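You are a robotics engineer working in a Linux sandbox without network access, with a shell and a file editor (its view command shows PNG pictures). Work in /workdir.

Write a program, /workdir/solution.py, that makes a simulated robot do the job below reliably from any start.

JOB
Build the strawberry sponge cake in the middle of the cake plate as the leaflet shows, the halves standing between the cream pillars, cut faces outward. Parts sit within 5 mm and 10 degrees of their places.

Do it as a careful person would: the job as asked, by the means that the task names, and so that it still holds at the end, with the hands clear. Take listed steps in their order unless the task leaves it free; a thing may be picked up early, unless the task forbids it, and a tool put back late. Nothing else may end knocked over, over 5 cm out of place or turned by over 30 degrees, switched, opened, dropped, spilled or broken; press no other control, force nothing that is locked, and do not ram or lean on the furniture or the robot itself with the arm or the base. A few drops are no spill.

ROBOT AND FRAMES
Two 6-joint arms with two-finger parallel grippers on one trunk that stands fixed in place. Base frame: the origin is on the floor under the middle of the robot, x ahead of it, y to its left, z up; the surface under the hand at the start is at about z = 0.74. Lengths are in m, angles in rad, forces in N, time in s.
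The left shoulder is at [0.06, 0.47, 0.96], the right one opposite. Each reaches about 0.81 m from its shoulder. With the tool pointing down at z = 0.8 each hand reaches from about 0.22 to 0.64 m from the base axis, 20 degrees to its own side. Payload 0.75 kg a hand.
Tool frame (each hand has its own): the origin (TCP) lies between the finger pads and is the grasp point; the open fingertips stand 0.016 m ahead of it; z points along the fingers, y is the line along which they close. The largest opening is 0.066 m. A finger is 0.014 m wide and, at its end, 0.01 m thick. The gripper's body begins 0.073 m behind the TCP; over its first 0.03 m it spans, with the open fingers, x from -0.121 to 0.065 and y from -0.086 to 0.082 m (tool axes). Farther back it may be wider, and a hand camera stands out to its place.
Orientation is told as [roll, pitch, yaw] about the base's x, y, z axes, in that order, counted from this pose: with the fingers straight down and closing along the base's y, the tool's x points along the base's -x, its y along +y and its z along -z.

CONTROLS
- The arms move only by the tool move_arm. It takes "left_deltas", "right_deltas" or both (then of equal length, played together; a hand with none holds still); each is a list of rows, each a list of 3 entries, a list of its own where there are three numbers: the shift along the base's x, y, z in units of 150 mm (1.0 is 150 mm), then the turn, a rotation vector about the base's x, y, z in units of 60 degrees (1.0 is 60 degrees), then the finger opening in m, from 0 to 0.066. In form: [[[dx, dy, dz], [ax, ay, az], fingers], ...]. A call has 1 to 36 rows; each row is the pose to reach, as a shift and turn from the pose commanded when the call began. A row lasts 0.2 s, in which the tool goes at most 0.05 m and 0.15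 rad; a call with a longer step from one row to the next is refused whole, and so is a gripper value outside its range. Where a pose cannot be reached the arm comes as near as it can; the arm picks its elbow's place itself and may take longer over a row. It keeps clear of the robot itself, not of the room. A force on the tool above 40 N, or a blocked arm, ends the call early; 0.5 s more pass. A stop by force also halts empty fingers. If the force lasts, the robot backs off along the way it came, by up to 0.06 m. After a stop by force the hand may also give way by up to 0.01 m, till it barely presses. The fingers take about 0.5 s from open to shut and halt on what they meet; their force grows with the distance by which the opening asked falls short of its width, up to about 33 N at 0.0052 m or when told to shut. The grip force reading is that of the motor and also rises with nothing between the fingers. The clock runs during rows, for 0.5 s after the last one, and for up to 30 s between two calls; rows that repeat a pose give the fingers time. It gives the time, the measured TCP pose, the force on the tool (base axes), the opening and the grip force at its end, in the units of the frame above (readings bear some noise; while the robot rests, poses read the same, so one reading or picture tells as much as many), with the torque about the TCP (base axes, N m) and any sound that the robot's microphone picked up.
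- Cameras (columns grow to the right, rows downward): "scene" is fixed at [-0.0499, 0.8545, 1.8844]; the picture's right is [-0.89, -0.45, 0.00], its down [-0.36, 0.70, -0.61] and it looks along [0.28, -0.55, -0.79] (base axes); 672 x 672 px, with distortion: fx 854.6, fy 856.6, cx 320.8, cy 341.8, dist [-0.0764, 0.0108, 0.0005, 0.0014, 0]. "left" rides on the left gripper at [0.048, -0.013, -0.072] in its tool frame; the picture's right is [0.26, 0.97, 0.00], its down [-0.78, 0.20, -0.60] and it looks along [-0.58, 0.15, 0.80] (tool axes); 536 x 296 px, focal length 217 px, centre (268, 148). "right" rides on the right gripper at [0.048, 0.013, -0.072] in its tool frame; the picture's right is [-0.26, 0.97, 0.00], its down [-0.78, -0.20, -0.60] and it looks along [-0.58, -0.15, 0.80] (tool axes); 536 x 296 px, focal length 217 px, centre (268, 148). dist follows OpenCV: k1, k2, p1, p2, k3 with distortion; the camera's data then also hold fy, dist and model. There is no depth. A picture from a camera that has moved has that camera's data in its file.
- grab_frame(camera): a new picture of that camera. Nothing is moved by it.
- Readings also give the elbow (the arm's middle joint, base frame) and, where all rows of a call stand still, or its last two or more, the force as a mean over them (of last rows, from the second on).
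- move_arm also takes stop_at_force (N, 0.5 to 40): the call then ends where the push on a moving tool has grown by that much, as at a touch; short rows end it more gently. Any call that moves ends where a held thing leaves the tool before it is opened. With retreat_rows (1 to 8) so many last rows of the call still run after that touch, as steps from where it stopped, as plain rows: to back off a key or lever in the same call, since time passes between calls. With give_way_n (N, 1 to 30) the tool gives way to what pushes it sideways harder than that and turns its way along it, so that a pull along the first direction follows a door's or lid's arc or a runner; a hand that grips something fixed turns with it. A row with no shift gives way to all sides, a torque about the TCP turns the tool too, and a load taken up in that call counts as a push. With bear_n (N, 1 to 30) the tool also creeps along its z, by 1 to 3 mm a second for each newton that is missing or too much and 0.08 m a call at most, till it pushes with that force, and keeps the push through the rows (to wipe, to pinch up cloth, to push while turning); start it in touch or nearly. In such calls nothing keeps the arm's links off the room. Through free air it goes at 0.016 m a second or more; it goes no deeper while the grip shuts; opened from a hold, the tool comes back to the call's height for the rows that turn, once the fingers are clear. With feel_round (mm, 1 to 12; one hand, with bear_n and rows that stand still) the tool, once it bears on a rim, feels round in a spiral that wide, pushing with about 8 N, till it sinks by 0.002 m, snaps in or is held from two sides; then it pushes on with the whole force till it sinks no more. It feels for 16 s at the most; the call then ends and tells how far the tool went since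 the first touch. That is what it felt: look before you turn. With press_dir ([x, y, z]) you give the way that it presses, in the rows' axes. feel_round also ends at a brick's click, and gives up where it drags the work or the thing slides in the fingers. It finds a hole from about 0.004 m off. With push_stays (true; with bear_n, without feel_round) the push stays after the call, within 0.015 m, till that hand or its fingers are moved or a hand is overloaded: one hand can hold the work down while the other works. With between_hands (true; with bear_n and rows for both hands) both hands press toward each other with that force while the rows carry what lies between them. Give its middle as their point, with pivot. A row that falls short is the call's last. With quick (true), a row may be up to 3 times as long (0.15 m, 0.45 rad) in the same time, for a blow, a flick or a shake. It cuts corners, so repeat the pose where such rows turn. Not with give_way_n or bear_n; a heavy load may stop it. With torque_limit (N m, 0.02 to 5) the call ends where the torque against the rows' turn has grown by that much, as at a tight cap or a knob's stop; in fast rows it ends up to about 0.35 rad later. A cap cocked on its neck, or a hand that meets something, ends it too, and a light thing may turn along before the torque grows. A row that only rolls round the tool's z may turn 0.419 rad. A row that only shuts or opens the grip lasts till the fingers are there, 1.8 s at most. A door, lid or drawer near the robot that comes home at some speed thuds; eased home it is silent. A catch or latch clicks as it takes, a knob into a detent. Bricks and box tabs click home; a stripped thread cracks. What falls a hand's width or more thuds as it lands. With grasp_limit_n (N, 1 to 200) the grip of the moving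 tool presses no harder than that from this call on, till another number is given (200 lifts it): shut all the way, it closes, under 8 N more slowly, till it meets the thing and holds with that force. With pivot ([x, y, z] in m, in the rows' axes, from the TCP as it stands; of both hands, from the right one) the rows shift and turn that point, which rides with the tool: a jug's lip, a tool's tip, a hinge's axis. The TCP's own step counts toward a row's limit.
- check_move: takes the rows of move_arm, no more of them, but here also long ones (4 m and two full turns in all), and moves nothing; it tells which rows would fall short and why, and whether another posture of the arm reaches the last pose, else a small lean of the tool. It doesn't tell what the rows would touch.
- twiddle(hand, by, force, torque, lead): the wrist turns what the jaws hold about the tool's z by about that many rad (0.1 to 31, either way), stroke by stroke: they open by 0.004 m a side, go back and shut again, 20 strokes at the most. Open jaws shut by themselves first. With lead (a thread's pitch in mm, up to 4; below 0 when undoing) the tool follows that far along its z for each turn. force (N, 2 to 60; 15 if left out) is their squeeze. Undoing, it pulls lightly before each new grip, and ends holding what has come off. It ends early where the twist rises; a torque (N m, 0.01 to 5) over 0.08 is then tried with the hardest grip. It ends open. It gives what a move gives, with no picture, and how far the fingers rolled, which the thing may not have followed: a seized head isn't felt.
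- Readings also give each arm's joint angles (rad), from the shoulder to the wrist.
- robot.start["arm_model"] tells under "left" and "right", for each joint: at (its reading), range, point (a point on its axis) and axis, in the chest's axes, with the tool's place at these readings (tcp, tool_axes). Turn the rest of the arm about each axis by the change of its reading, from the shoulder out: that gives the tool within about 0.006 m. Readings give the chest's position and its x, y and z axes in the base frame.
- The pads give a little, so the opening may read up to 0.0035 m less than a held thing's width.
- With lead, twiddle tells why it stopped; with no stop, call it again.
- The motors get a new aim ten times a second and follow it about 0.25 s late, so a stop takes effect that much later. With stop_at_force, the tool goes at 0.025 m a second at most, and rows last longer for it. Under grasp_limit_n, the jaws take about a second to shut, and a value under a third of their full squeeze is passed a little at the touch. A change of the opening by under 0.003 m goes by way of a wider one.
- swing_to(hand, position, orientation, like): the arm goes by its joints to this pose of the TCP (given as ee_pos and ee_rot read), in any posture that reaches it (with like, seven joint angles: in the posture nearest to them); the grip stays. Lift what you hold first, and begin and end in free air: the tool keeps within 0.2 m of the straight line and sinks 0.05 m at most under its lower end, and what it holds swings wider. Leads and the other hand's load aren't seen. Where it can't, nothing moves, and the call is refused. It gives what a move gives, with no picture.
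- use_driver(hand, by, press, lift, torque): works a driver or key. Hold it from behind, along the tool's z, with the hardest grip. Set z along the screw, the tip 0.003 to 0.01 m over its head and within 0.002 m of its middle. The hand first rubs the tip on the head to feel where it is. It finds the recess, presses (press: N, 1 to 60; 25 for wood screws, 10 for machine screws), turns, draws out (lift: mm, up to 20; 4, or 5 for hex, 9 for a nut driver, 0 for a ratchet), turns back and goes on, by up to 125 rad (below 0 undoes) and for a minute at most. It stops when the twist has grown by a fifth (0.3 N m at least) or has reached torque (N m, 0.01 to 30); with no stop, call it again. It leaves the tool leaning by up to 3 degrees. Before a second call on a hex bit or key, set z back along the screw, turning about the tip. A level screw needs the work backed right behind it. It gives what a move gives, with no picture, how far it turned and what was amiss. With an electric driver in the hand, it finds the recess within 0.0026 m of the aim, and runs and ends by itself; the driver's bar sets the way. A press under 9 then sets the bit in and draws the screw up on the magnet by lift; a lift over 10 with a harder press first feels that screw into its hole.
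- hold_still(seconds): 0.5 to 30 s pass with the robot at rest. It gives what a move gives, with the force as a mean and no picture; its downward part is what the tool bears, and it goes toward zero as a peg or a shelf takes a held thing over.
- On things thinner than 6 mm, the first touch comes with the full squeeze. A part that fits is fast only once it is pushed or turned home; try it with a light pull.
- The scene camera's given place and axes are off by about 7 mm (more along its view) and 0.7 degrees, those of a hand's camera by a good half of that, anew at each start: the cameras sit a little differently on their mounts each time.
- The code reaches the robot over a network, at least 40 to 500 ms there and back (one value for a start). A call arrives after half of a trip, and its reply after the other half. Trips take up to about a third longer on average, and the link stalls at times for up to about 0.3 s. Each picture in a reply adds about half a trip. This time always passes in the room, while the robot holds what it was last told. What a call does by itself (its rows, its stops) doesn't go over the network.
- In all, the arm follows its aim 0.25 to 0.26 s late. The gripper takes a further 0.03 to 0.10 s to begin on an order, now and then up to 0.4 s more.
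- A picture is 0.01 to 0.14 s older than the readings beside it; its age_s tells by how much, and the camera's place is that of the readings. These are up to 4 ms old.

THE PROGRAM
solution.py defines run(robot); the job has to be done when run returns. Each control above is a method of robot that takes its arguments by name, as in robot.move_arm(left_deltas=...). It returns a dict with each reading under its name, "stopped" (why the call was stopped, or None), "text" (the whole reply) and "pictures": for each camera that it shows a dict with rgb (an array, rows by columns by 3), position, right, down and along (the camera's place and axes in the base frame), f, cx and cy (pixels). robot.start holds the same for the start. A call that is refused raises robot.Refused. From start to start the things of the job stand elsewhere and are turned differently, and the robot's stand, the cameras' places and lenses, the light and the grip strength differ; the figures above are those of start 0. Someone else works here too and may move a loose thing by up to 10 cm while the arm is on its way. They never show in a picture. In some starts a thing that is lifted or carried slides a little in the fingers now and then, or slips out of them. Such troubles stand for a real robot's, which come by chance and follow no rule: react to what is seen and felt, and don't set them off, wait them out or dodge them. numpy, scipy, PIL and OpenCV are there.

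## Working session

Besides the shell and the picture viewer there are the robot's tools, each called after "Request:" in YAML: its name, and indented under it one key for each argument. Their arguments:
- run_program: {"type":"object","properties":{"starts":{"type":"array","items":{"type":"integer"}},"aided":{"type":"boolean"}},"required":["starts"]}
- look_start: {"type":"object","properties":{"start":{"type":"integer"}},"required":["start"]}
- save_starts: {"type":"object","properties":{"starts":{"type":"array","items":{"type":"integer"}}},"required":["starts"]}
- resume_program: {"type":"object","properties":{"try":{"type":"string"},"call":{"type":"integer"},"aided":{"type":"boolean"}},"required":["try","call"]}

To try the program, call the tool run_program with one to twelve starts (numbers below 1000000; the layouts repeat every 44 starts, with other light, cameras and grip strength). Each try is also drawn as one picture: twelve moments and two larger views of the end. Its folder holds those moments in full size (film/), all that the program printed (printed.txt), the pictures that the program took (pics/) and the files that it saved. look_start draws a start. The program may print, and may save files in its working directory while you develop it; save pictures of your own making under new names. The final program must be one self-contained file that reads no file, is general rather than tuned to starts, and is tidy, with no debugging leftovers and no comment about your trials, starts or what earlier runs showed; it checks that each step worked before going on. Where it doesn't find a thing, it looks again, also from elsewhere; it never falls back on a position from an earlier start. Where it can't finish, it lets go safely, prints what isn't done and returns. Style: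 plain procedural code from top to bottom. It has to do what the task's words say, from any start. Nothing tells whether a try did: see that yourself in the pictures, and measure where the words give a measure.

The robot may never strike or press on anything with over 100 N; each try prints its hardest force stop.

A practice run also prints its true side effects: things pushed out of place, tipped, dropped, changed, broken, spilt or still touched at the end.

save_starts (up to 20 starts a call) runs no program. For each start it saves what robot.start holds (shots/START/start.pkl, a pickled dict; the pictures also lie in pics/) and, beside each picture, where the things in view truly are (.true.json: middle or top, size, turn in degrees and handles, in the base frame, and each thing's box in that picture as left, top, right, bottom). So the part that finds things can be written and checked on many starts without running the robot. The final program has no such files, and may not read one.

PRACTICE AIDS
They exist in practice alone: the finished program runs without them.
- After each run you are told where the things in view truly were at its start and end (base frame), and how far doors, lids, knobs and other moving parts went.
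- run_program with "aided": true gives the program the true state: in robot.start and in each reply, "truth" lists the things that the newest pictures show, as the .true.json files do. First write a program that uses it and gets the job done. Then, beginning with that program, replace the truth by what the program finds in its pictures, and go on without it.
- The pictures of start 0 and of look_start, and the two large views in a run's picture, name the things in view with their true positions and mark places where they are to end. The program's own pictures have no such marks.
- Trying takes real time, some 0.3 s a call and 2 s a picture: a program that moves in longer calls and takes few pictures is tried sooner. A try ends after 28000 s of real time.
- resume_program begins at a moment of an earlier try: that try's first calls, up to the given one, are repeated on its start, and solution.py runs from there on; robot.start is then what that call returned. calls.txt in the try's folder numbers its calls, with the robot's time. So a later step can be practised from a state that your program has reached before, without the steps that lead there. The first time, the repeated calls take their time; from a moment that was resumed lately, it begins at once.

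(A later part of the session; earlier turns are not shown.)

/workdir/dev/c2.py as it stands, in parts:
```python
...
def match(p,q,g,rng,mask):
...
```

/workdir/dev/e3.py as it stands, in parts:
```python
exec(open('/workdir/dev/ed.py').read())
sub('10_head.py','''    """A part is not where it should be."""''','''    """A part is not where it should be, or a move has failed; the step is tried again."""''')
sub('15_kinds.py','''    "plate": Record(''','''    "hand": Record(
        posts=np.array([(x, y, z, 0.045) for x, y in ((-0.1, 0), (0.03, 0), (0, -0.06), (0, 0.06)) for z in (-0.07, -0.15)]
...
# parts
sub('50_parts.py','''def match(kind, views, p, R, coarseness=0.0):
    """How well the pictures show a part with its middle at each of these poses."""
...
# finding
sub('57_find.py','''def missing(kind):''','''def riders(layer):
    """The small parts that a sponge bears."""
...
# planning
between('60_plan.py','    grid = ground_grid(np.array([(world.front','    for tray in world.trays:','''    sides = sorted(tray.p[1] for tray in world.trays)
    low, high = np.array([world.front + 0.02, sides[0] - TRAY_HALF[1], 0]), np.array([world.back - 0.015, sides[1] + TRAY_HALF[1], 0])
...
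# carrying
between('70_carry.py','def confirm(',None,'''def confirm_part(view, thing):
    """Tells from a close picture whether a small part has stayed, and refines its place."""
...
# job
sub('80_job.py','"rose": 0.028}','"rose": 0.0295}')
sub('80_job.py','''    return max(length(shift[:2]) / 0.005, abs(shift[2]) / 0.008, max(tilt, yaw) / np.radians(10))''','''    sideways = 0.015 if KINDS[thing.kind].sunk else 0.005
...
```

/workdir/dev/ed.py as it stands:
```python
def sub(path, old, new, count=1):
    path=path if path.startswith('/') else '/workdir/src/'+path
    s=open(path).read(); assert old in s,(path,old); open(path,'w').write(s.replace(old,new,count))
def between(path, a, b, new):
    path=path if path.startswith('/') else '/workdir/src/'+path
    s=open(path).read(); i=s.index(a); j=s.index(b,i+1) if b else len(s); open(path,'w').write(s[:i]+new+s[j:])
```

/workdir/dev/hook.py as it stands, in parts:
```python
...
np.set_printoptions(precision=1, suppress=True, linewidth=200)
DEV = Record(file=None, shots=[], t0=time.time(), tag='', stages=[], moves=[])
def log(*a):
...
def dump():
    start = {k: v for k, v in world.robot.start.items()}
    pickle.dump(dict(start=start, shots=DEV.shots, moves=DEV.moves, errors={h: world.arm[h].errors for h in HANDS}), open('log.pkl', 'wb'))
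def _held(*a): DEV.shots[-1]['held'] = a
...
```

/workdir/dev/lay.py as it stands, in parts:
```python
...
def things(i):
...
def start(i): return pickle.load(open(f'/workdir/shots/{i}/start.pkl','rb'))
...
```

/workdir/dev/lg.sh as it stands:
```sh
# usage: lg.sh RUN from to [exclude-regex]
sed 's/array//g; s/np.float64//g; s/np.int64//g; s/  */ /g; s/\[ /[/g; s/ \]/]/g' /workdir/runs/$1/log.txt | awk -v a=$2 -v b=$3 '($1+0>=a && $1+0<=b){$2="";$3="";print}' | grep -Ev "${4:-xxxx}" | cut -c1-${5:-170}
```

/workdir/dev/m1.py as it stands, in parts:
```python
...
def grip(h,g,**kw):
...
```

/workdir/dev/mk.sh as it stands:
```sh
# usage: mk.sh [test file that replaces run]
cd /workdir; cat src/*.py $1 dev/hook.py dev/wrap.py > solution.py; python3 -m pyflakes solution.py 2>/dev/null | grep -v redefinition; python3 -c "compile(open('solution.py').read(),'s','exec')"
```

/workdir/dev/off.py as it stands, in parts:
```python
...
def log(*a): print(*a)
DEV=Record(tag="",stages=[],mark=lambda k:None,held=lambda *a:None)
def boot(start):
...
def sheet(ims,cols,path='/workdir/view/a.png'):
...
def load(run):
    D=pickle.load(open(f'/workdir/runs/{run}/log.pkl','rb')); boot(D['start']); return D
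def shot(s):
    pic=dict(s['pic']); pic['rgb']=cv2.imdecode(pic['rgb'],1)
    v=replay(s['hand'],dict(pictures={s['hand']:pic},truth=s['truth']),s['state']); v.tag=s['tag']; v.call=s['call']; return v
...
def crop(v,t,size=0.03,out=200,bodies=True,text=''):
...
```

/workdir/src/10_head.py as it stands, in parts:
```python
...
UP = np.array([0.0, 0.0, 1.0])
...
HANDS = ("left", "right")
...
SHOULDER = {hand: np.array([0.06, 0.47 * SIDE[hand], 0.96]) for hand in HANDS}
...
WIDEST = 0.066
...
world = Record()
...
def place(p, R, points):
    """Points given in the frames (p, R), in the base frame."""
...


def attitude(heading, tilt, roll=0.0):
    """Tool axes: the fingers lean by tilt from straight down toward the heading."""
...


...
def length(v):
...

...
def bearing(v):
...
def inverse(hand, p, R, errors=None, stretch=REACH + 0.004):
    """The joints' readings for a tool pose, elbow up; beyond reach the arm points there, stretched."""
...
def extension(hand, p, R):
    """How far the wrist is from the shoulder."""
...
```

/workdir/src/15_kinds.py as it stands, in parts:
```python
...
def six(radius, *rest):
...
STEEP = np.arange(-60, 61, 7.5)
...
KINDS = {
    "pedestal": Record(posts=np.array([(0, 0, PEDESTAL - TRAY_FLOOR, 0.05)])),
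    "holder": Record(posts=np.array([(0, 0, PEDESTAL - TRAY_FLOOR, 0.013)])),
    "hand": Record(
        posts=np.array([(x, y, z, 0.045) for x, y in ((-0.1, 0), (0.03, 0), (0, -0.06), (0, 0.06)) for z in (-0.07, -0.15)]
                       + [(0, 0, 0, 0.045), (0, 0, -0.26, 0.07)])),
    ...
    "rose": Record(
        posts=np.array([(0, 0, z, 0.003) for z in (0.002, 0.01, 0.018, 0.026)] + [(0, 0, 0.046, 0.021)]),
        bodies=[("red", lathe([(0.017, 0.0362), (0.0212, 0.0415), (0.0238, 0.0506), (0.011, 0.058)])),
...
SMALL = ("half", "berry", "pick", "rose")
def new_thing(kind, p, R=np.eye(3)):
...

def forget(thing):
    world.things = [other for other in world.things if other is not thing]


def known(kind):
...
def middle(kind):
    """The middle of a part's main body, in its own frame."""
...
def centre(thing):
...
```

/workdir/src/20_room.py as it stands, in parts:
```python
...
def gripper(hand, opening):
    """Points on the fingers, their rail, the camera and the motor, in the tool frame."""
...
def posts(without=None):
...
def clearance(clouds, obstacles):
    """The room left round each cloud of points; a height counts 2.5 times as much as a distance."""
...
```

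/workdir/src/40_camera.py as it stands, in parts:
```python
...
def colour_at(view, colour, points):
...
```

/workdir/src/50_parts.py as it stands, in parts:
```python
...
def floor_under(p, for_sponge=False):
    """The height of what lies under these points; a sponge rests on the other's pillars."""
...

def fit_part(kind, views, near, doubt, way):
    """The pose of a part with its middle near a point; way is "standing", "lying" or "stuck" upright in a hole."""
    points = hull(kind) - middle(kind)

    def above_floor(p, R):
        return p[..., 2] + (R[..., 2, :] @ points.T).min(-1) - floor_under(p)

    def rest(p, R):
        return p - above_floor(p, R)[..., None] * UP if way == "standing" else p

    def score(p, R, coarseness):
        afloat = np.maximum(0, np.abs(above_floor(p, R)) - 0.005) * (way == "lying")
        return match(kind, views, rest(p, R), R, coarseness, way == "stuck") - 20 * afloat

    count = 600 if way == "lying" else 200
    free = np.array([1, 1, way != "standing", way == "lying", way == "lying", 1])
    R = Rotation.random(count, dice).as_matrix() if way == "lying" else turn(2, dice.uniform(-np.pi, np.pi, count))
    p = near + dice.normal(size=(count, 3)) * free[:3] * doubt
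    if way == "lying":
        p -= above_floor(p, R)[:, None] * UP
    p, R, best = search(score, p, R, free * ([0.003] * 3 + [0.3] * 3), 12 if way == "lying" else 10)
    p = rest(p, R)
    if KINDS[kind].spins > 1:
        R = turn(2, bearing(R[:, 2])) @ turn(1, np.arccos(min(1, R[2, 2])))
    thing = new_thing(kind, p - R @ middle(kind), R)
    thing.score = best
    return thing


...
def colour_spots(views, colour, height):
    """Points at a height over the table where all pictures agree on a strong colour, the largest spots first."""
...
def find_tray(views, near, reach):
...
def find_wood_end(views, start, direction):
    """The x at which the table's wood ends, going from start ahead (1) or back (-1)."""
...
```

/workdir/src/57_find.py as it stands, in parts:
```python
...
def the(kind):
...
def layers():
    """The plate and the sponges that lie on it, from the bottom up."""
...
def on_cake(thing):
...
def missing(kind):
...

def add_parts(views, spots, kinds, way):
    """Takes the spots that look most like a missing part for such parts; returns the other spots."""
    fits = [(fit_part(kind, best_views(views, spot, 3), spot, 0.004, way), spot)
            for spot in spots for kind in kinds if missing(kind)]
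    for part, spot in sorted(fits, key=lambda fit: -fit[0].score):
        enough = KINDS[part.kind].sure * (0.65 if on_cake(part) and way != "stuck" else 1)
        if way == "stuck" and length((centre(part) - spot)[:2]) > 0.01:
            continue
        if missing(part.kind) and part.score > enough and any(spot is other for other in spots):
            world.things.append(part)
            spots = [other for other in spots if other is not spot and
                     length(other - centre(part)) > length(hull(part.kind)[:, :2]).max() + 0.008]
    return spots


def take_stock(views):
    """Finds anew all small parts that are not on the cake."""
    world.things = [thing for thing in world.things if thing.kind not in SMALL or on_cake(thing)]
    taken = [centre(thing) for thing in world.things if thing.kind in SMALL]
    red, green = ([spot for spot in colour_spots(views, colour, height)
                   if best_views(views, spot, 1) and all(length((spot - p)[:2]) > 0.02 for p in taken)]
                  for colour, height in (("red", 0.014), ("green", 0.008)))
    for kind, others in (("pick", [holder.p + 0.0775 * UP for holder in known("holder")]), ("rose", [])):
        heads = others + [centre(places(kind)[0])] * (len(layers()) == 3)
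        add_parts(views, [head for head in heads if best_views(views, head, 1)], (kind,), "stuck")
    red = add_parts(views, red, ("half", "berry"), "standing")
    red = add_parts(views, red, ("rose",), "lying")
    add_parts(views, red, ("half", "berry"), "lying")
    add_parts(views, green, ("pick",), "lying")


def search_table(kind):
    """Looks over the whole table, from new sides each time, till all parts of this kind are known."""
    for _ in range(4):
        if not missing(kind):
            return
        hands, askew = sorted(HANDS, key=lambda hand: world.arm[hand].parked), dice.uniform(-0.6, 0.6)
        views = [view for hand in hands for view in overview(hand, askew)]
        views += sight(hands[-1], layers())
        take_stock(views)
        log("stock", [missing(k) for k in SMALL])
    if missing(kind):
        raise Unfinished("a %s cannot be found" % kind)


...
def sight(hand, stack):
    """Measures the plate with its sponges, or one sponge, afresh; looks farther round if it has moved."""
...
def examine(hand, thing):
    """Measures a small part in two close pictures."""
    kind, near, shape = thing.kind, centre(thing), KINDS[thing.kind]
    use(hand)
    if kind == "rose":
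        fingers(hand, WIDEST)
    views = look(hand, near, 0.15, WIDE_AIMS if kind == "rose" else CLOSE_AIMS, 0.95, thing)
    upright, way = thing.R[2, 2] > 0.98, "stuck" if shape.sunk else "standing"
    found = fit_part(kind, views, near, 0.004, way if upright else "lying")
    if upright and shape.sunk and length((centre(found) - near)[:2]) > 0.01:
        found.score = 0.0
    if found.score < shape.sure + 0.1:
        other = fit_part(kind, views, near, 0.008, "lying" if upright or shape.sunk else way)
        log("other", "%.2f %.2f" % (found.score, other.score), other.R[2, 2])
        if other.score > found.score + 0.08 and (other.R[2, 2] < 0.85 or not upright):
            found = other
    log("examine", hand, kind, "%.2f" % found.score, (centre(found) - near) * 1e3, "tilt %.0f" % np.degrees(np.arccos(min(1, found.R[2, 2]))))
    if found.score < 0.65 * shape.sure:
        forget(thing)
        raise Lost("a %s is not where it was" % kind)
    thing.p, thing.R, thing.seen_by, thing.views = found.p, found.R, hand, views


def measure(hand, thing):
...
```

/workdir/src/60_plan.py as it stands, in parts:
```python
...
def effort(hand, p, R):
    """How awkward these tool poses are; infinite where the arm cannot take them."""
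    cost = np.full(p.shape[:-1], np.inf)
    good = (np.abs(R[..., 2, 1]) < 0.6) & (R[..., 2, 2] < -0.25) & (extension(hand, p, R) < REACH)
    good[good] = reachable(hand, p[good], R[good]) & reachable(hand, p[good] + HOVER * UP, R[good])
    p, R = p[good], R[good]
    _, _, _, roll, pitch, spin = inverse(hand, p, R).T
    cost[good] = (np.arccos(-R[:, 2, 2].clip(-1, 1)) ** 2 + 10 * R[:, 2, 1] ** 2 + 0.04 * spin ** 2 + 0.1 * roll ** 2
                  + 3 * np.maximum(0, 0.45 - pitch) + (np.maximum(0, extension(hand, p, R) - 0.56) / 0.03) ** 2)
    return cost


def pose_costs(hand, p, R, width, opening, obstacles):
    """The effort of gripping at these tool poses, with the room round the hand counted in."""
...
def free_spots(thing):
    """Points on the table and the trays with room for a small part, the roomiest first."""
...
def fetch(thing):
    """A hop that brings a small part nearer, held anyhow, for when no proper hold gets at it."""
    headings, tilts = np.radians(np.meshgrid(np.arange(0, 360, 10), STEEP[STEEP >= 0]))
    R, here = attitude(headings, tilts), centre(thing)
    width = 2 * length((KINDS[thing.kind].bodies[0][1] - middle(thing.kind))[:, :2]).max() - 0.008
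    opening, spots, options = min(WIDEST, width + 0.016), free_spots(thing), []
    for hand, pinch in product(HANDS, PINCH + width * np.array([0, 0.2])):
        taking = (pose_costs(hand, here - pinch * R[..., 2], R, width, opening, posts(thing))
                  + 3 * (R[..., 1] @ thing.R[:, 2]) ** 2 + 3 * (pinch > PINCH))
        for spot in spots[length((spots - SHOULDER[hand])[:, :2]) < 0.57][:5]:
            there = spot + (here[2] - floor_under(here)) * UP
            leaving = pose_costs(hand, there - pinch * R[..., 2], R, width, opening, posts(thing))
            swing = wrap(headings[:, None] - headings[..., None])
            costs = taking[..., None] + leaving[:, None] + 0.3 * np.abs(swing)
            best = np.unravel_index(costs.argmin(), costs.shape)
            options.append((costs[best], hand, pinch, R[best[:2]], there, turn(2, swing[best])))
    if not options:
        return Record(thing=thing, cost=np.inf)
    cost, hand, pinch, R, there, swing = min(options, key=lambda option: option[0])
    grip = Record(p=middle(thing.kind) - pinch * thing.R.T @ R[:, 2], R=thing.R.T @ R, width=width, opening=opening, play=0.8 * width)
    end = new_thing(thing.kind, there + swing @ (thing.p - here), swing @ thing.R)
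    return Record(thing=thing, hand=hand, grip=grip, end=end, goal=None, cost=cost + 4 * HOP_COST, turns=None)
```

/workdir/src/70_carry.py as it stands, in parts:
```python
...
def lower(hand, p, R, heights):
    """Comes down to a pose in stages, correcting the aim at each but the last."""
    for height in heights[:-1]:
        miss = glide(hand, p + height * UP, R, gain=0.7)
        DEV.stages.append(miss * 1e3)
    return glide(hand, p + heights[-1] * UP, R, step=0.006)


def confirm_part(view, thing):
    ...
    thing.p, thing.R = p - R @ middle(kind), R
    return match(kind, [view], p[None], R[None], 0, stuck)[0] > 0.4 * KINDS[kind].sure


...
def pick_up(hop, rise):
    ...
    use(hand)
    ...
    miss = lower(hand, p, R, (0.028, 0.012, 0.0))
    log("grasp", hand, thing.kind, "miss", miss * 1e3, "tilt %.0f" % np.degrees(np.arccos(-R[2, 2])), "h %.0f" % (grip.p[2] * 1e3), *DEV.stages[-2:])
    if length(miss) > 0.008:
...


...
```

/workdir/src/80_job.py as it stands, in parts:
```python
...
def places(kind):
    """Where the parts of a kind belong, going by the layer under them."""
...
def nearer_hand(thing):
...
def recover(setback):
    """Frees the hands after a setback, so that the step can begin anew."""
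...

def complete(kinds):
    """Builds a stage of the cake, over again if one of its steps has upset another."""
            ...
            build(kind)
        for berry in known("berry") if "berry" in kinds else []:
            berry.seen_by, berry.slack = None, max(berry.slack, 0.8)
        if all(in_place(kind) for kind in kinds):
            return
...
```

```bash
cd /workdir && sh dev/lg.sh 016_start23 1750 2330 'counts|MARK|sight' 130 | cut -c1-130 | head -70; cat > dev/j7.py <<'E'
exec(open('/workdir/dev/off.py').read())
def state(run,call):
    boot(pickle.load(open('/workdir/shots/0/start.pkl','rb'))); vars(world).update(pickle.load(open(f'/workdir/runs/{run}/mark_{call}.pkl','rb')))
state('016_start29',76)
r=the('rose'); c=centre(r); print(c*1e3,r.R[:,2],world.back,[length((c-SHOULDER[h])[:2]) for h in HANDS],len(free_spots(r)),fetch(r).cost)
hand='right'; print(world.arm[hand].errors*1e3)
hd=bearing(c-SHOULDER[hand])
for tilt in (45,49,52,56,60):
    R=attitude(hd,np.radians(tilt)); out=[]
    for pinch,dz in ((.008,0),(.016,0),(.016,.004),(.02,0.004),(.024,0.004)):
        p=c+dz*UP-pinch*R[:,2]; q=inverse(hand,p,R); room=clearance(place(p,R,gripper(hand,.056))[None],posts(r))[0]
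        out.append('%3.0f/%.2f/%3.0f'%(extension(hand,p,R)*1e3,q[1],room*1e3))
    print(hand,tilt,*out)
E
python3 dev/j7.py
```

```text
1776.2   stock [0, 0, 0, 0]
1776.2   plan berry right 15.0 [599.3 -81.5 844.] [572.1 -130.1 844.] None
1790.9   plan berry right 15.0 [599.8 -82.5 844.] [571.9 -130.7 844.] None
1798.2   other 0.41 0.41 0.9992051679804052
1798.2   examine right berry 0.41 [-1.2 1.4 0.] tilt 0
1798.2   plan berry right 16.5 [598.6 -81.2 844.] [571.9 -130.7 844.] None
1807.8   confirm 0.35 [0. 0.1 0.] 0.0
1812.8   grasp right berry miss [-0.6 -0.5 -6.1] tilt 60 h 23 [-1.2 1. 0.3] [0.4 0.7 -1.5]
1827.1   put miss [4.5 -12.5 -5.5] gap 23.3 23.5 tilt 60 [0.5 -2.1 -2.3] [-1. -4.3 -17.3] [-0.6 -11.4 -19.5]
1835.4   other 0.28 0.36 0.860360916428248
1835.4   examine right berry 0.28 [-7.6 -15.1 0.] tilt 0
1835.4   OFFSET 3.38
1835.4   plan berry right 1.2 [564.4 -145.8 844.] [571.9 -130.7 844.] None
1845.0   confirm 0.34 [-0. 0.3 0.] 0.0
1849.6   grasp right berry miss [0.1 0.3 -2.1] tilt 23 h 26 [-0.2 0.9 2.2] [-0.7 0.4 1.3]
1860.9   put miss [-3. 1. -5.9] gap 27.2 27.2 tilt 23 [0.1 0.1 -3.] [-2.6 3.7 -5.1] [-2. 3. 0.]
1869.5   other 0.23 0.33 -0.02897336463637188
1869.5   examine right berry 0.33 [0.6 10.9 -0.4] tilt 92
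1869.5   OFFSET 9.17
1869.5   plan berry right 3.0 [573.9 -103.8 860.1] [571.9 -130.7 844.] None
1883.2   confirm 0.27 [0.2 0.1 0.] 0.0
1888.2   grasp right berry miss [-0.4 -0.1 0.6] tilt 69 h 26 [-0.9 2.4 -0.3] [1.3 -2.8 0.9]
1905.5   put miss [-1.2 0.7 -6.8] gap 27.1 27.1 tilt 23 [0.3 1. -5.6] [-1.8 0.1 -0.9] [-1. 1.6 -0.3]
1914.2   other 0.24 0.49 0.3500954602896984
1914.2   examine right berry 0.49 [-6.5 -1.9 1.5] tilt 70
1914.2   OFFSET 6.95
1914.2   plan berry right 5.4 [566.1 -147.6 855.9] [571.9 -130.7 844.] None
1923.2   confirm 0.48 [-0.1 -0. 0.] 0.0
1928.2   grasp right berry miss [-0.2 -0.1 -4.] tilt 15 h 21 [0.5 0.3 4.4] [0.1 1. -1.1]
1942.8   put miss [-1.3 -0.6 -6.5] gap 25.9 25.9 tilt 75 [0.8 -0.1 -0.2] [-1.2 -0.6 -0.8] [-1.5 -0.7 -0.2]
1954.7   other 0.19 0.36 0.22933936005431163
1954.7   examine right berry 0.36 [-7.1 -20.3 1.] tilt 77
1954.7   OFFSET 7.67
1954.7   plan berry right 5.3 [551.8 -159.4 857.3] [484.2 -439.6 755.9] None
1967.7   confirm 0.26 [0.1 0.2 0.] 0.0
1972.9   grasp right berry miss [-1.2 -1.1 -3.2] tilt 13 h 15 [-0.9 0.3 -4.7] [-0.2 1.4 -2.5]
1985.8   put miss [-3.9 -0.9 -2.3] gap 30.0 29.9 tilt 13 [-0.1 -0.1 -1.7] [1.9 0.8 1.7] [1.4 0.5 -0.2]
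1994.2   examine right berry 0.68 [-3.7 -2.5 -2.9] tilt 99
1994.2   OFFSET 63.96
1994.2   plan berry right 5.9 [510. -447.2 759.1] [354. 37.9 755.3] None
2015.6   confirm 0.66 [-0.2 0. 0.] 0.0
2020.7   grasp right berry miss [0.3 0.1 0.9] tilt 9 h 15 [-0.2 -0.4 -1.1] [0.5 -0.6 -0.2]
2037.5   put miss [-0.6 -2.4 -2.6] gap 26.6 26.6 tilt 9 [-1.5 0.2 -0.9] [1. 0.5 3.6] [1.2 0.8 1.1]
2045.3   examine right berry 0.64 [-0.3 2.6 -0.2] tilt 100
2045.3   OFFSET 35.38
2045.3   plan berry right 2.9 [354.2 40.2 755.4] [571.9 -130.7 844.] None
2053.8   confirm 0.61 [0.1 0.2 0.] 0.0
2058.9   grasp right berry miss [0.8 -1.1 -0.4] tilt 25 h 17 [-0.8 1.8 -2.5] [0.9 -0.6 -1.6]
2077.2   put miss [-1.8 -0.7 -5.7] gap 26.6 26.6 tilt 75 [-0.7 -2.9 -4.2] [0.2 -0.2 -3.4] [0.4 -0.1 -0.6]
2086.8   other 0.33 0.47 0.994491180068146
2086.8   examine right berry 0.33 [-1. 4.3 0.] tilt 0
2086.8   OFFSET 0.88
2086.8   plan berry right 1.3 [571. -126.4 844.] [571.9 -130.7 844.] None
2096.6   confirm 0.22 [3.3 -2. 0.] 0.0
2100.0   STOPPED stopped in row 9 (right hand): the force on the tool passed its limit at 40 N (the readings are from after the st
2102.4   ASTRAY [7.4 -1.2 30.] [-2.1 1.7 0.5]
2102.4   grasp right berry miss [-7.8 -1.8 -36.2] tilt 23 h 26 [-0.4 -1.4 -8.3] [-5.3 -0.9 -23.7]
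2104.4   LOST the fingers cannot get round the berry
2108.5   other 0.42 0.44 0.9978299266043749
2108.5   examine right berry 0.42 [0.6 0.5 0.] tilt 0
2113.1   other 0.28 0.47 0.9952893956338277
2113.1   examine right berry 0.28 [5.3 3.6 0.] tilt 0
2120.1   other 0.16 0.25 0.9628902956949714
2120.1   examine right berry 0.16 [-12.1 2.9 0.] tilt 0
2120.1   LOST a berry is not where it was
2183.0   stock [0, 0, 0, 0]
2183.0   plan berry right 8.0 [606.1 -88.5 844.] [605.9 -98.1 844.] None
2198.9   plan berry right 7.9 [605.4 -87.8 844.] [605.2 -97.4 844.] None
2206.1   confirm 0.07 [-0.4 -1.5 0.] 0.0
2206.1   LOST the berry has moved
[ 702.36 -107.07  762.39] [0.84 0.28 0.46] 0.7403990397783617 [np.float64(0.8635043349894402), np.float64(0.7378016180379056)] 7 inf
[ 12.39   3.51   1.59 -59.64  17.09  -0.77  -1.2    1.09   7.41  -2.89  -3.38  -0.18  -0.62   1.34  -0.07  -2.47  -1.84   0.  ]
right 45 593/1.25/ 22 587/1.20/ 28 587/1.19/ 30 584/1.17/ 34 581/1.14/ 37
right 49 584/1.21/ 22 578/1.16/ 29 577/1.15/ 30 574/1.13/ 34 571/1.11/ 37
right 52 578/1.19/ 22 571/1.15/ 29 571/1.14/ 31 568/1.12/ 34 564/1.10/ 38
right 56 571/1.18/ 10 564/1.14/ 21 564/1.13/ 31 560/1.11/ 35 556/1.09/ 38
right 60 566/1.17/ -8 558/1.14/  2 558/1.13/ 12 554/1.11/ 17 550/1.09/ 22
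```

```bash
cd /workdir && cat >> dev/off.py <<'E'
def state(run,call):
    boot(pickle.load(open('/workdir/shots/0/start.pkl','rb'))); vars(world).update(pickle.load(open(f'/workdir/runs/{run}/mark_{call}.pkl','rb')))
E
cat > dev/j7.py <<'E'
exec(open('/workdir/dev/off.py').read())
state('016_start29',76)
r=the('rose'); c=centre(r); S=free_spots(r); print(S, length((S-SHOULDER['right'])[:,:2]))
headings, tilts = np.radians(np.meshgrid(np.arange(0, 360, 10), STEEP[STEEP >= 0])); R=attitude(headings,tilts)
print(pose_costs('right',c-0.016*R[...,2],R,.04,.056,posts(r)).min(1))
for s in S: print(pose_costs('right',s+0.022*UP-0.016*R[...,2],R,.04,.056,posts(r)).min(1))
D=load('014_start0'); ims=[]
for h in HANDS: world.arm[h].errors=D['errors'][h]
for k,x in enumerate(D['shots']):
    if x['tag']=='after berry':
        v=shot(x); B=[new_thing(*t) for t in x['things'] if t[0]=='berry' and t[1][2]>0.83]
        if k%2: continue
        b=B[-1]; a=crop(v,b,0.05,250,text='%d %.2f'%(k,match('berry',[v],centre(b)[None],b.R[None])[0]))
        m=np.nan_to_num(v.maps['red']); v.rgb=cv2.applyColorMap((np.clip(m/2.0,0,1)*255).astype(np.uint8),cv2.COLORMAP_JET)[:,:,::-1]
        ims+=[a,crop(v,b,0.05,250,bodies=False)]
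print(len(ims)); sheet(ims[:12],6)
E
python3 dev/j7.py
```

```text
[[ 0.65 -0.    0.74]
 [ 0.66 -0.21  0.74]
 [ 0.67 -0.05  0.74]
 [ 0.6   0.02  0.74]
 [ 0.44  0.22  0.74]
 [ 0.54  0.3   0.74]
 [ 0.45  0.03  0.74]] [0.75 0.65 0.74 0.73 0.79 0.9  0.63]
[ inf  inf  inf  inf  inf  inf 1.46 1.67 4.59]
[inf inf inf inf inf inf inf inf inf]
[ inf  inf  inf 0.25 0.27 0.5  0.79 1.09 8.33]
[ inf  inf  inf  inf  inf  inf  inf 1.6  8.86]
[ inf  inf  inf  inf  inf  inf 1.09 1.24 8.42]
[inf inf inf inf inf inf inf inf inf]
[inf inf inf inf inf inf inf inf inf]
[ inf  inf 0.32 0.15 0.27 0.54 0.81 1.09 1.42]
12
```

View /workdir/view/a.png

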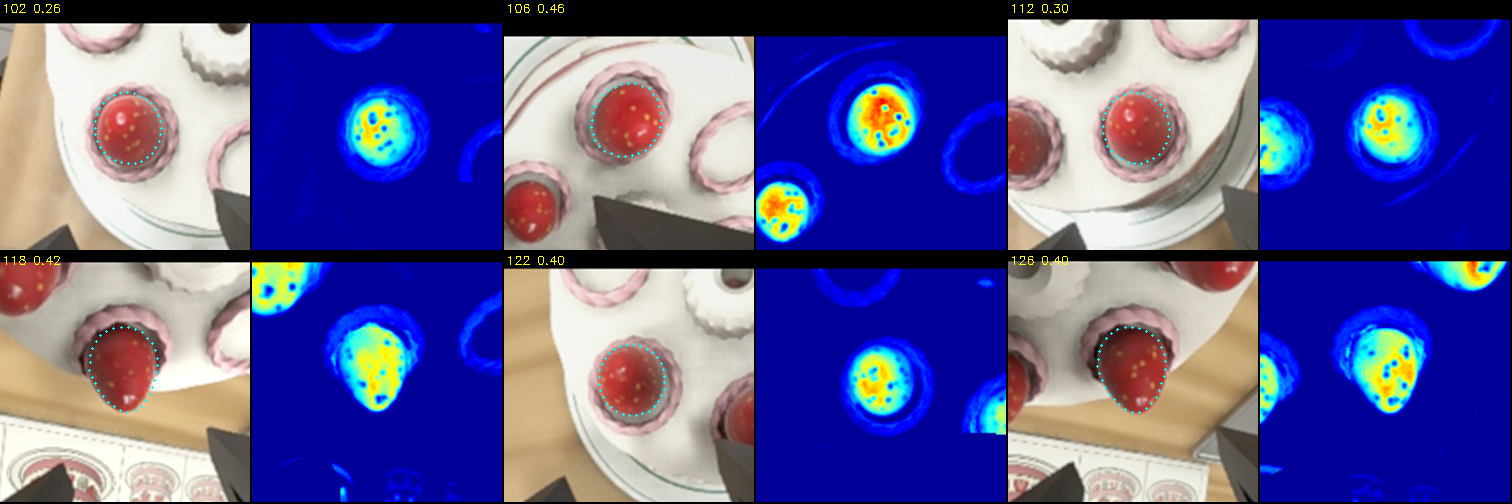

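```bash
cd /workdir && cat > dev/e4.py <<'E'
exec(open('/workdir/dev/ed.py').read())
sub('15_kinds.py','''for z in (0.002, 0.01, 0.018, 0.026)] + [(0, 0, 0.046, 0.021)]),''','''for z in (0.002, 0.01, 0.018, 0.026)] + six(0.009, 0.038, 0.011)
                       + six(0.013, 0.055, 0.011)),''')
sub('50_parts.py','''def fit_part(''','''def shows(views, thing):
    """Whether the core of a small part has its colour in all these pictures."""
    colour, points = KINDS[thing.kind].bodies[0]
    core = place(centre(thing), thing.R, 0.65 * (points - middle(thing.kind)))
    strengths = [colour_at(view, colour, core) for view in views]
    return all((strength > 0.5).sum() >= 0.7 * np.isfinite(strength).sum() for strength in strengths)


def fit_part(''')
between('57_find.py','def add_parts','def search_table','''def add_parts(views, spots, kinds, way):
    """Takes the spots that look most like a missing part for such parts."""
    fits = [(fit_part(kind, best_views(views, spot, 3), spot, 0.004, way), spot)
            for spot in spots if best_views(views, spot, 1) for kind in kinds if missing(kind) and vacant(spot, kind)]
    for part, spot in sorted(fits, key=lambda fit: -fit[0].score):
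        enough = KINDS[part.kind].sure * (0.65 if on_cake(part) or part.kind == "rose" else 1)
        if way == "stuck":
            enough = 0.25 if length((centre(part) - spot)[:2]) < 0.01 else np.inf
        DEV.fits.append((part.kind, way, part.score, centre(part), missing(part.kind), vacant(centre(part), part.kind)))
        if missing(part.kind) and part.score > enough and vacant(centre(part), part.kind):
            world.things.append(part)


def vacant(p, kind):
    """Whether no known small part of this kind's colour is at a point."""
    alike = [thing for thing in world.things if thing.kind in SMALL and (thing.kind == "pick") == (kind == "pick")]
    return all(length(p - centre(thing)) > (0.03 if thing.kind == "rose" else 0.021) for thing in alike)


def take_stock(views):
    """Drops the loose small parts that the pictures do not bear out, and finds the missing ones."""
    world.things = [thing for thing in world.things
                    if thing.kind not in SMALL or on_cake(thing) or shows(best_views(views, centre(thing), 3), thing)]
    add_parts(views, [holder.p + 0.0775 * UP for holder in known("holder")], ("pick",), "stuck")
    for kind in ("pick", "rose") if len(layers()) == 3 else ():
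        add_parts(views, [centre(places(kind)[0])], (kind,), "stuck")
    red = colour_spots(views, "red", 0.014)
    add_parts(views, red, ("half", "berry"), "standing")
    add_parts(views, red, ("rose", "half", "berry"), "lying")
    add_parts(views, colour_spots(views, "green", 0.008), ("pick",), "lying")


''')
sub('57_find.py','''    if found.score < 0.65 * shape.sure:
        forget(thing)
''','''    forget(thing)
    if not vacant(centre(found), kind) or not (found.score > 0.65 * shape.sure or found.score > 0.1 and shows(views, found)):
''')
sub('57_find.py','''found.p, found.R, hand, views
''','''found.p, found.R, hand, views
    world.things.append(thing)
''')
sub('60_plan.py','''    opening, spots, options = min(WIDEST, width + 0.016), free_spots(thing), []
''','''    opening, spots, options = min(WIDEST, width + 0.016), free_spots(thing), []
    remote = 20 * np.maximum(0, np.min([length((spots - SHOULDER[hand])[:, :2]) for hand in HANDS], 0) - 0.55)
''')
sub('60_plan.py','''        for spot in spots[length((spots - SHOULDER[hand])[:, :2]) < 0.57][:5]:
            there = spot + (here[2] - floor_under(here)) * UP
            leaving = pose_costs(hand, there - pinch * R[..., 2], R, width, opening, posts(thing))
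''','''        for k in np.argsort(remote + 9 * (length((spots - SHOULDER[hand])[:, :2]) > 0.66), kind="stable")[:6]:
            there = spots[k] + (here[2] - floor_under(here)) * UP
            leaving = pose_costs(hand, there - pinch * R[..., 2], R, width, opening, posts(thing)) + remote[k]
''')
sub('60_plan.py','''    cost[good] = (np.arccos(-R[:, 2, 2].clip(-1, 1)) ** 2 + 10 * R[:, 2, 1] ** 2 + 0.04 * spin ** 2 + 0.1 * roll ** 2
''','''    tilt = np.arccos(-R[:, 2, 2].clip(-1, 1))
    cost[good] = (tilt ** 2 + 25 * np.maximum(0, tilt - 1.05) ** 2 + 10 * R[:, 2, 1] ** 2 + 0.04 * spin ** 2 + 0.1 * roll ** 2
''')
sub('70_carry.py','''    """Comes down to a pose in stages, correcting the aim at each but the last."""''','''    """Comes down to a pose in stages, correcting the aim on the way, till something is in the way; returns the miss."""''')
sub('70_carry.py','''        DEV.stages.append(miss * 1e3)
''','''        DEV.stages.append(miss * 1e3)
        if miss[2] < -0.014:
            return miss - height * UP
''')
sub('70_carry.py','''    return match(kind, [view], p[None], R[None], 0, stuck)[0] > 0.4 * KINDS[kind].sure''','''    return match(kind, [view], p[None], R[None], 0, stuck)[0] > 0.4 * KINDS[kind].sure''')
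sub('80_job.py','''        for berry in known("berry") if "berry" in kinds else []:
            berry.seen_by, berry.slack = None, max(berry.slack, 0.8)
''','''        if "berry" in kinds:
            review_berries()
''')
sub('80_job.py','''def complete(''','''def review_berries():
    """Looks over the finished cake and marks the berries that do not show where they were put."""
    try:
        views = sight(nearer_hand(layers()[-1]), layers())
    except Lost as setback:
        return recover(setback)
    for berry in known("berry"):
        log("review", shows(views, berry))
        if not shows(views, berry):
            berry.seen_by, berry.slack = None, max(berry.slack, 0.8)


def complete(''')
s=open('/workdir/src/70_carry.py').read().replace('np.arccos(-R[2, 2])','np.arccos(min(1, -R[2, 2]))'); open('/workdir/src/70_carry.py','w').write(s)
sub('/workdir/dev/hook.py',"stages=[], moves=[])","stages=[], moves=[], fits=[])")
sub('/workdir/dev/hook.py',"""    pickle.dump(dict(start=start, shots=DEV.shots, moves""","""    for k in range(0, len(DEV.shots), 80): pickle.dump(DEV.shots[k:k + 80], open('shots_%02d.pkl' % (k // 80), 'wb'))
    pickle.dump(dict(start=start, shots=[], fits=DEV.fits, moves""")
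sub('/workdir/dev/off.py',"'rb')); boot(D['start']); return D","'rb')); boot(D['start'])\n    for f in sorted(glob.glob(f'/workdir/runs/{run}/shots_*.pkl')): D['shots']+=pickle.load(open(f,'rb'))\n    return D")
sub('/workdir/dev/off.py','stages=[],','stages=[],fits=[],')
E
python3 dev/e4.py && sh dev/mk.sh; cat > dev/j8.py <<'E'
exec(open('/workdir/dev/off.py').read())
state('016_start29',76); h=fetch(the('rose')); print(h.cost,h.hand,h.end.p,h.grip.p)
for run in sys.argv[1:]:
    D=load(run)
    for h in HANDS: world.arm[h].errors=D['errors'][h]
    V=[shot(x) for x in D['shots'][:30]]; world.things=[new_thing(*t) for t in D['shots'][31]['things'] if t[0] not in SMALL]
    ped=known('pedestal'); world.trays=[find_tray([v for v in V if length(v.p-t.p)<0.5],t.p-(0.075,0,0),0.03) for t in ped]
    b=np.mean([t.p for t in world.trays],0); world.back,world.front=find_wood_end(V,b,1),find_wood_end(V,b,-1)
    base=list(world.things)
    for views in (V,V[:16]):
        world.things=list(base); DEV.fits.clear(); take_stock(views)
        print(run,[missing(k) for k in SMALL],'rose',['%.2f'%f[2] for f in DEV.fits if f[0]=='rose'],'tilt %.0f'%np.degrees(np.arccos(the('rose').R[2,2])) if known('rose') else '','pick',['%.2f'%f[2] for f in DEV.fits if f[0]=='pick'],'min %.2f'%min(t.score for t in known('half')+known('berry')),'shows',''.join(t.kind[0] if shows(best_views(views,centre(t),3),t) else '-' for t in world.things if t.kind in SMALL))
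E
python3 dev/j8.py 015_start0 015_start23 015_start25 015_start29
cat runs/016_*/log.txt | awk '/other/{o=$5" "$6" "$7; next} /examine/{ if ($NF==0 && o!=""){split(o,a," "); if (a[3]<0.85) print $6, a[2]-a[1]} ; o=""}' | sort -k2 -n | tail -5 | tr '\n' ' '; echo; for k in half berry pick rose; do cat runs/016_start{0,2,7,14,19,28,29}/log.txt | awk -v k=$k '/examine/ && $6==k{print $7}' | sort -n | head -8 | tr '\n' ' '; echo $k; done;  cat runs/016_start{0,2,7,14,19,28,29}/log.txt | awk '/confirm/ && NF>6{print $5}' | sort -n | head -12 | tr '\n' ' '
```

```text
18.21400622971289 right [0.41 0.02 0.74] [-0.02 -0.    0.04]
015_start0 [0, 0, 0, 0] rose ['0.36', '0.32', '0.28', '0.19'] tilt 67 pick ['0.60', '0.01'] min 0.62 shows phbbhbbbhhbhhr
015_start0 [0, 0, 0, 0] rose ['0.37', '0.35', '0.35', '0.34', '0.29'] tilt 68 pick ['0.61', '0.00'] min 0.62 shows phbbhbbbhhbhhr
015_start23 [0, 0, 0, 0] rose ['0.44', '0.26', '0.23', '0.20'] tilt 178 pick ['0.54', '0.00'] min 0.59 shows phbbbbhbbhhhhr
015_start23 [0, 0, 0, 0] rose ['0.41', '0.40', '0.21'] tilt 158 pick ['0.62', '0.00'] min 0.62 shows pbbhbbbbhhhhh-
015_start25 [0, 0, 0, 0] rose ['0.39', '0.26'] tilt 153 pick ['0.59', '0.00'] min 0.63 shows pbhbbbhbhbhhh-
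015_start25 [0, 0, 0, 0] rose ['0.46', '0.24', '0.20'] tilt 138 pick ['0.64', '0.01'] min 0.67 shows pbhbbhbbbhhhhr
015_start29 [0, 0, 0, 0] rose ['0.49', '0.46', '0.17'] tilt 63 pick ['0.62', '0.00'] min 0.65 shows pbbhbbhbhbhhhr
015_start29 [0, 0, 0, 0] rose ['0.55', '0.49', '0.21'] tilt 54 pick ['0.62', '0.00'] min 0.65 shows pbbbbbbhhhhhhr
berry 0 berry 0 half 0 berry 0.01 berry 0.04 
0.34 0.34 0.37 0.37 0.38 0.38 0.38 0.38 half
0.24 0.26 0.29 0.33 0.33 0.33 0.33 0.34 berry
0.47 0.47 0.49 0.50 0.50 0.52 0.56 0.57 pick
0.35 0.37 0.40 0.41 0.45 0.45 0.46 0.47 rose
0.19 0.21 0.21 0.22 0.22 0.31 0.31 0.32 0.39 0.40 0.43 0.43 
```

```bash
cd /workdir && cat > dev/e5.py <<'E'
exec(open('/workdir/dev/ed.py').read())
between('57_find.py','def take_stock','    add_parts(views, [holder','''def take_stock(views):
    """Drops the loose small parts that the pictures do not bear out, and finds the missing ones."""
    for thing in [thing for thing in world.things if thing.kind in SMALL and not on_cake(thing)]:
        shown = best_views(views, centre(thing), 3)
        if not shows(shown, thing) and match(thing.kind, shown, centre(thing)[None], thing.R[None], 0.5)[0] < 0.15:
            forget(thing)
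''')
E
python3 dev/e5.py && sh dev/mk.sh
```

```text
(no output)
```

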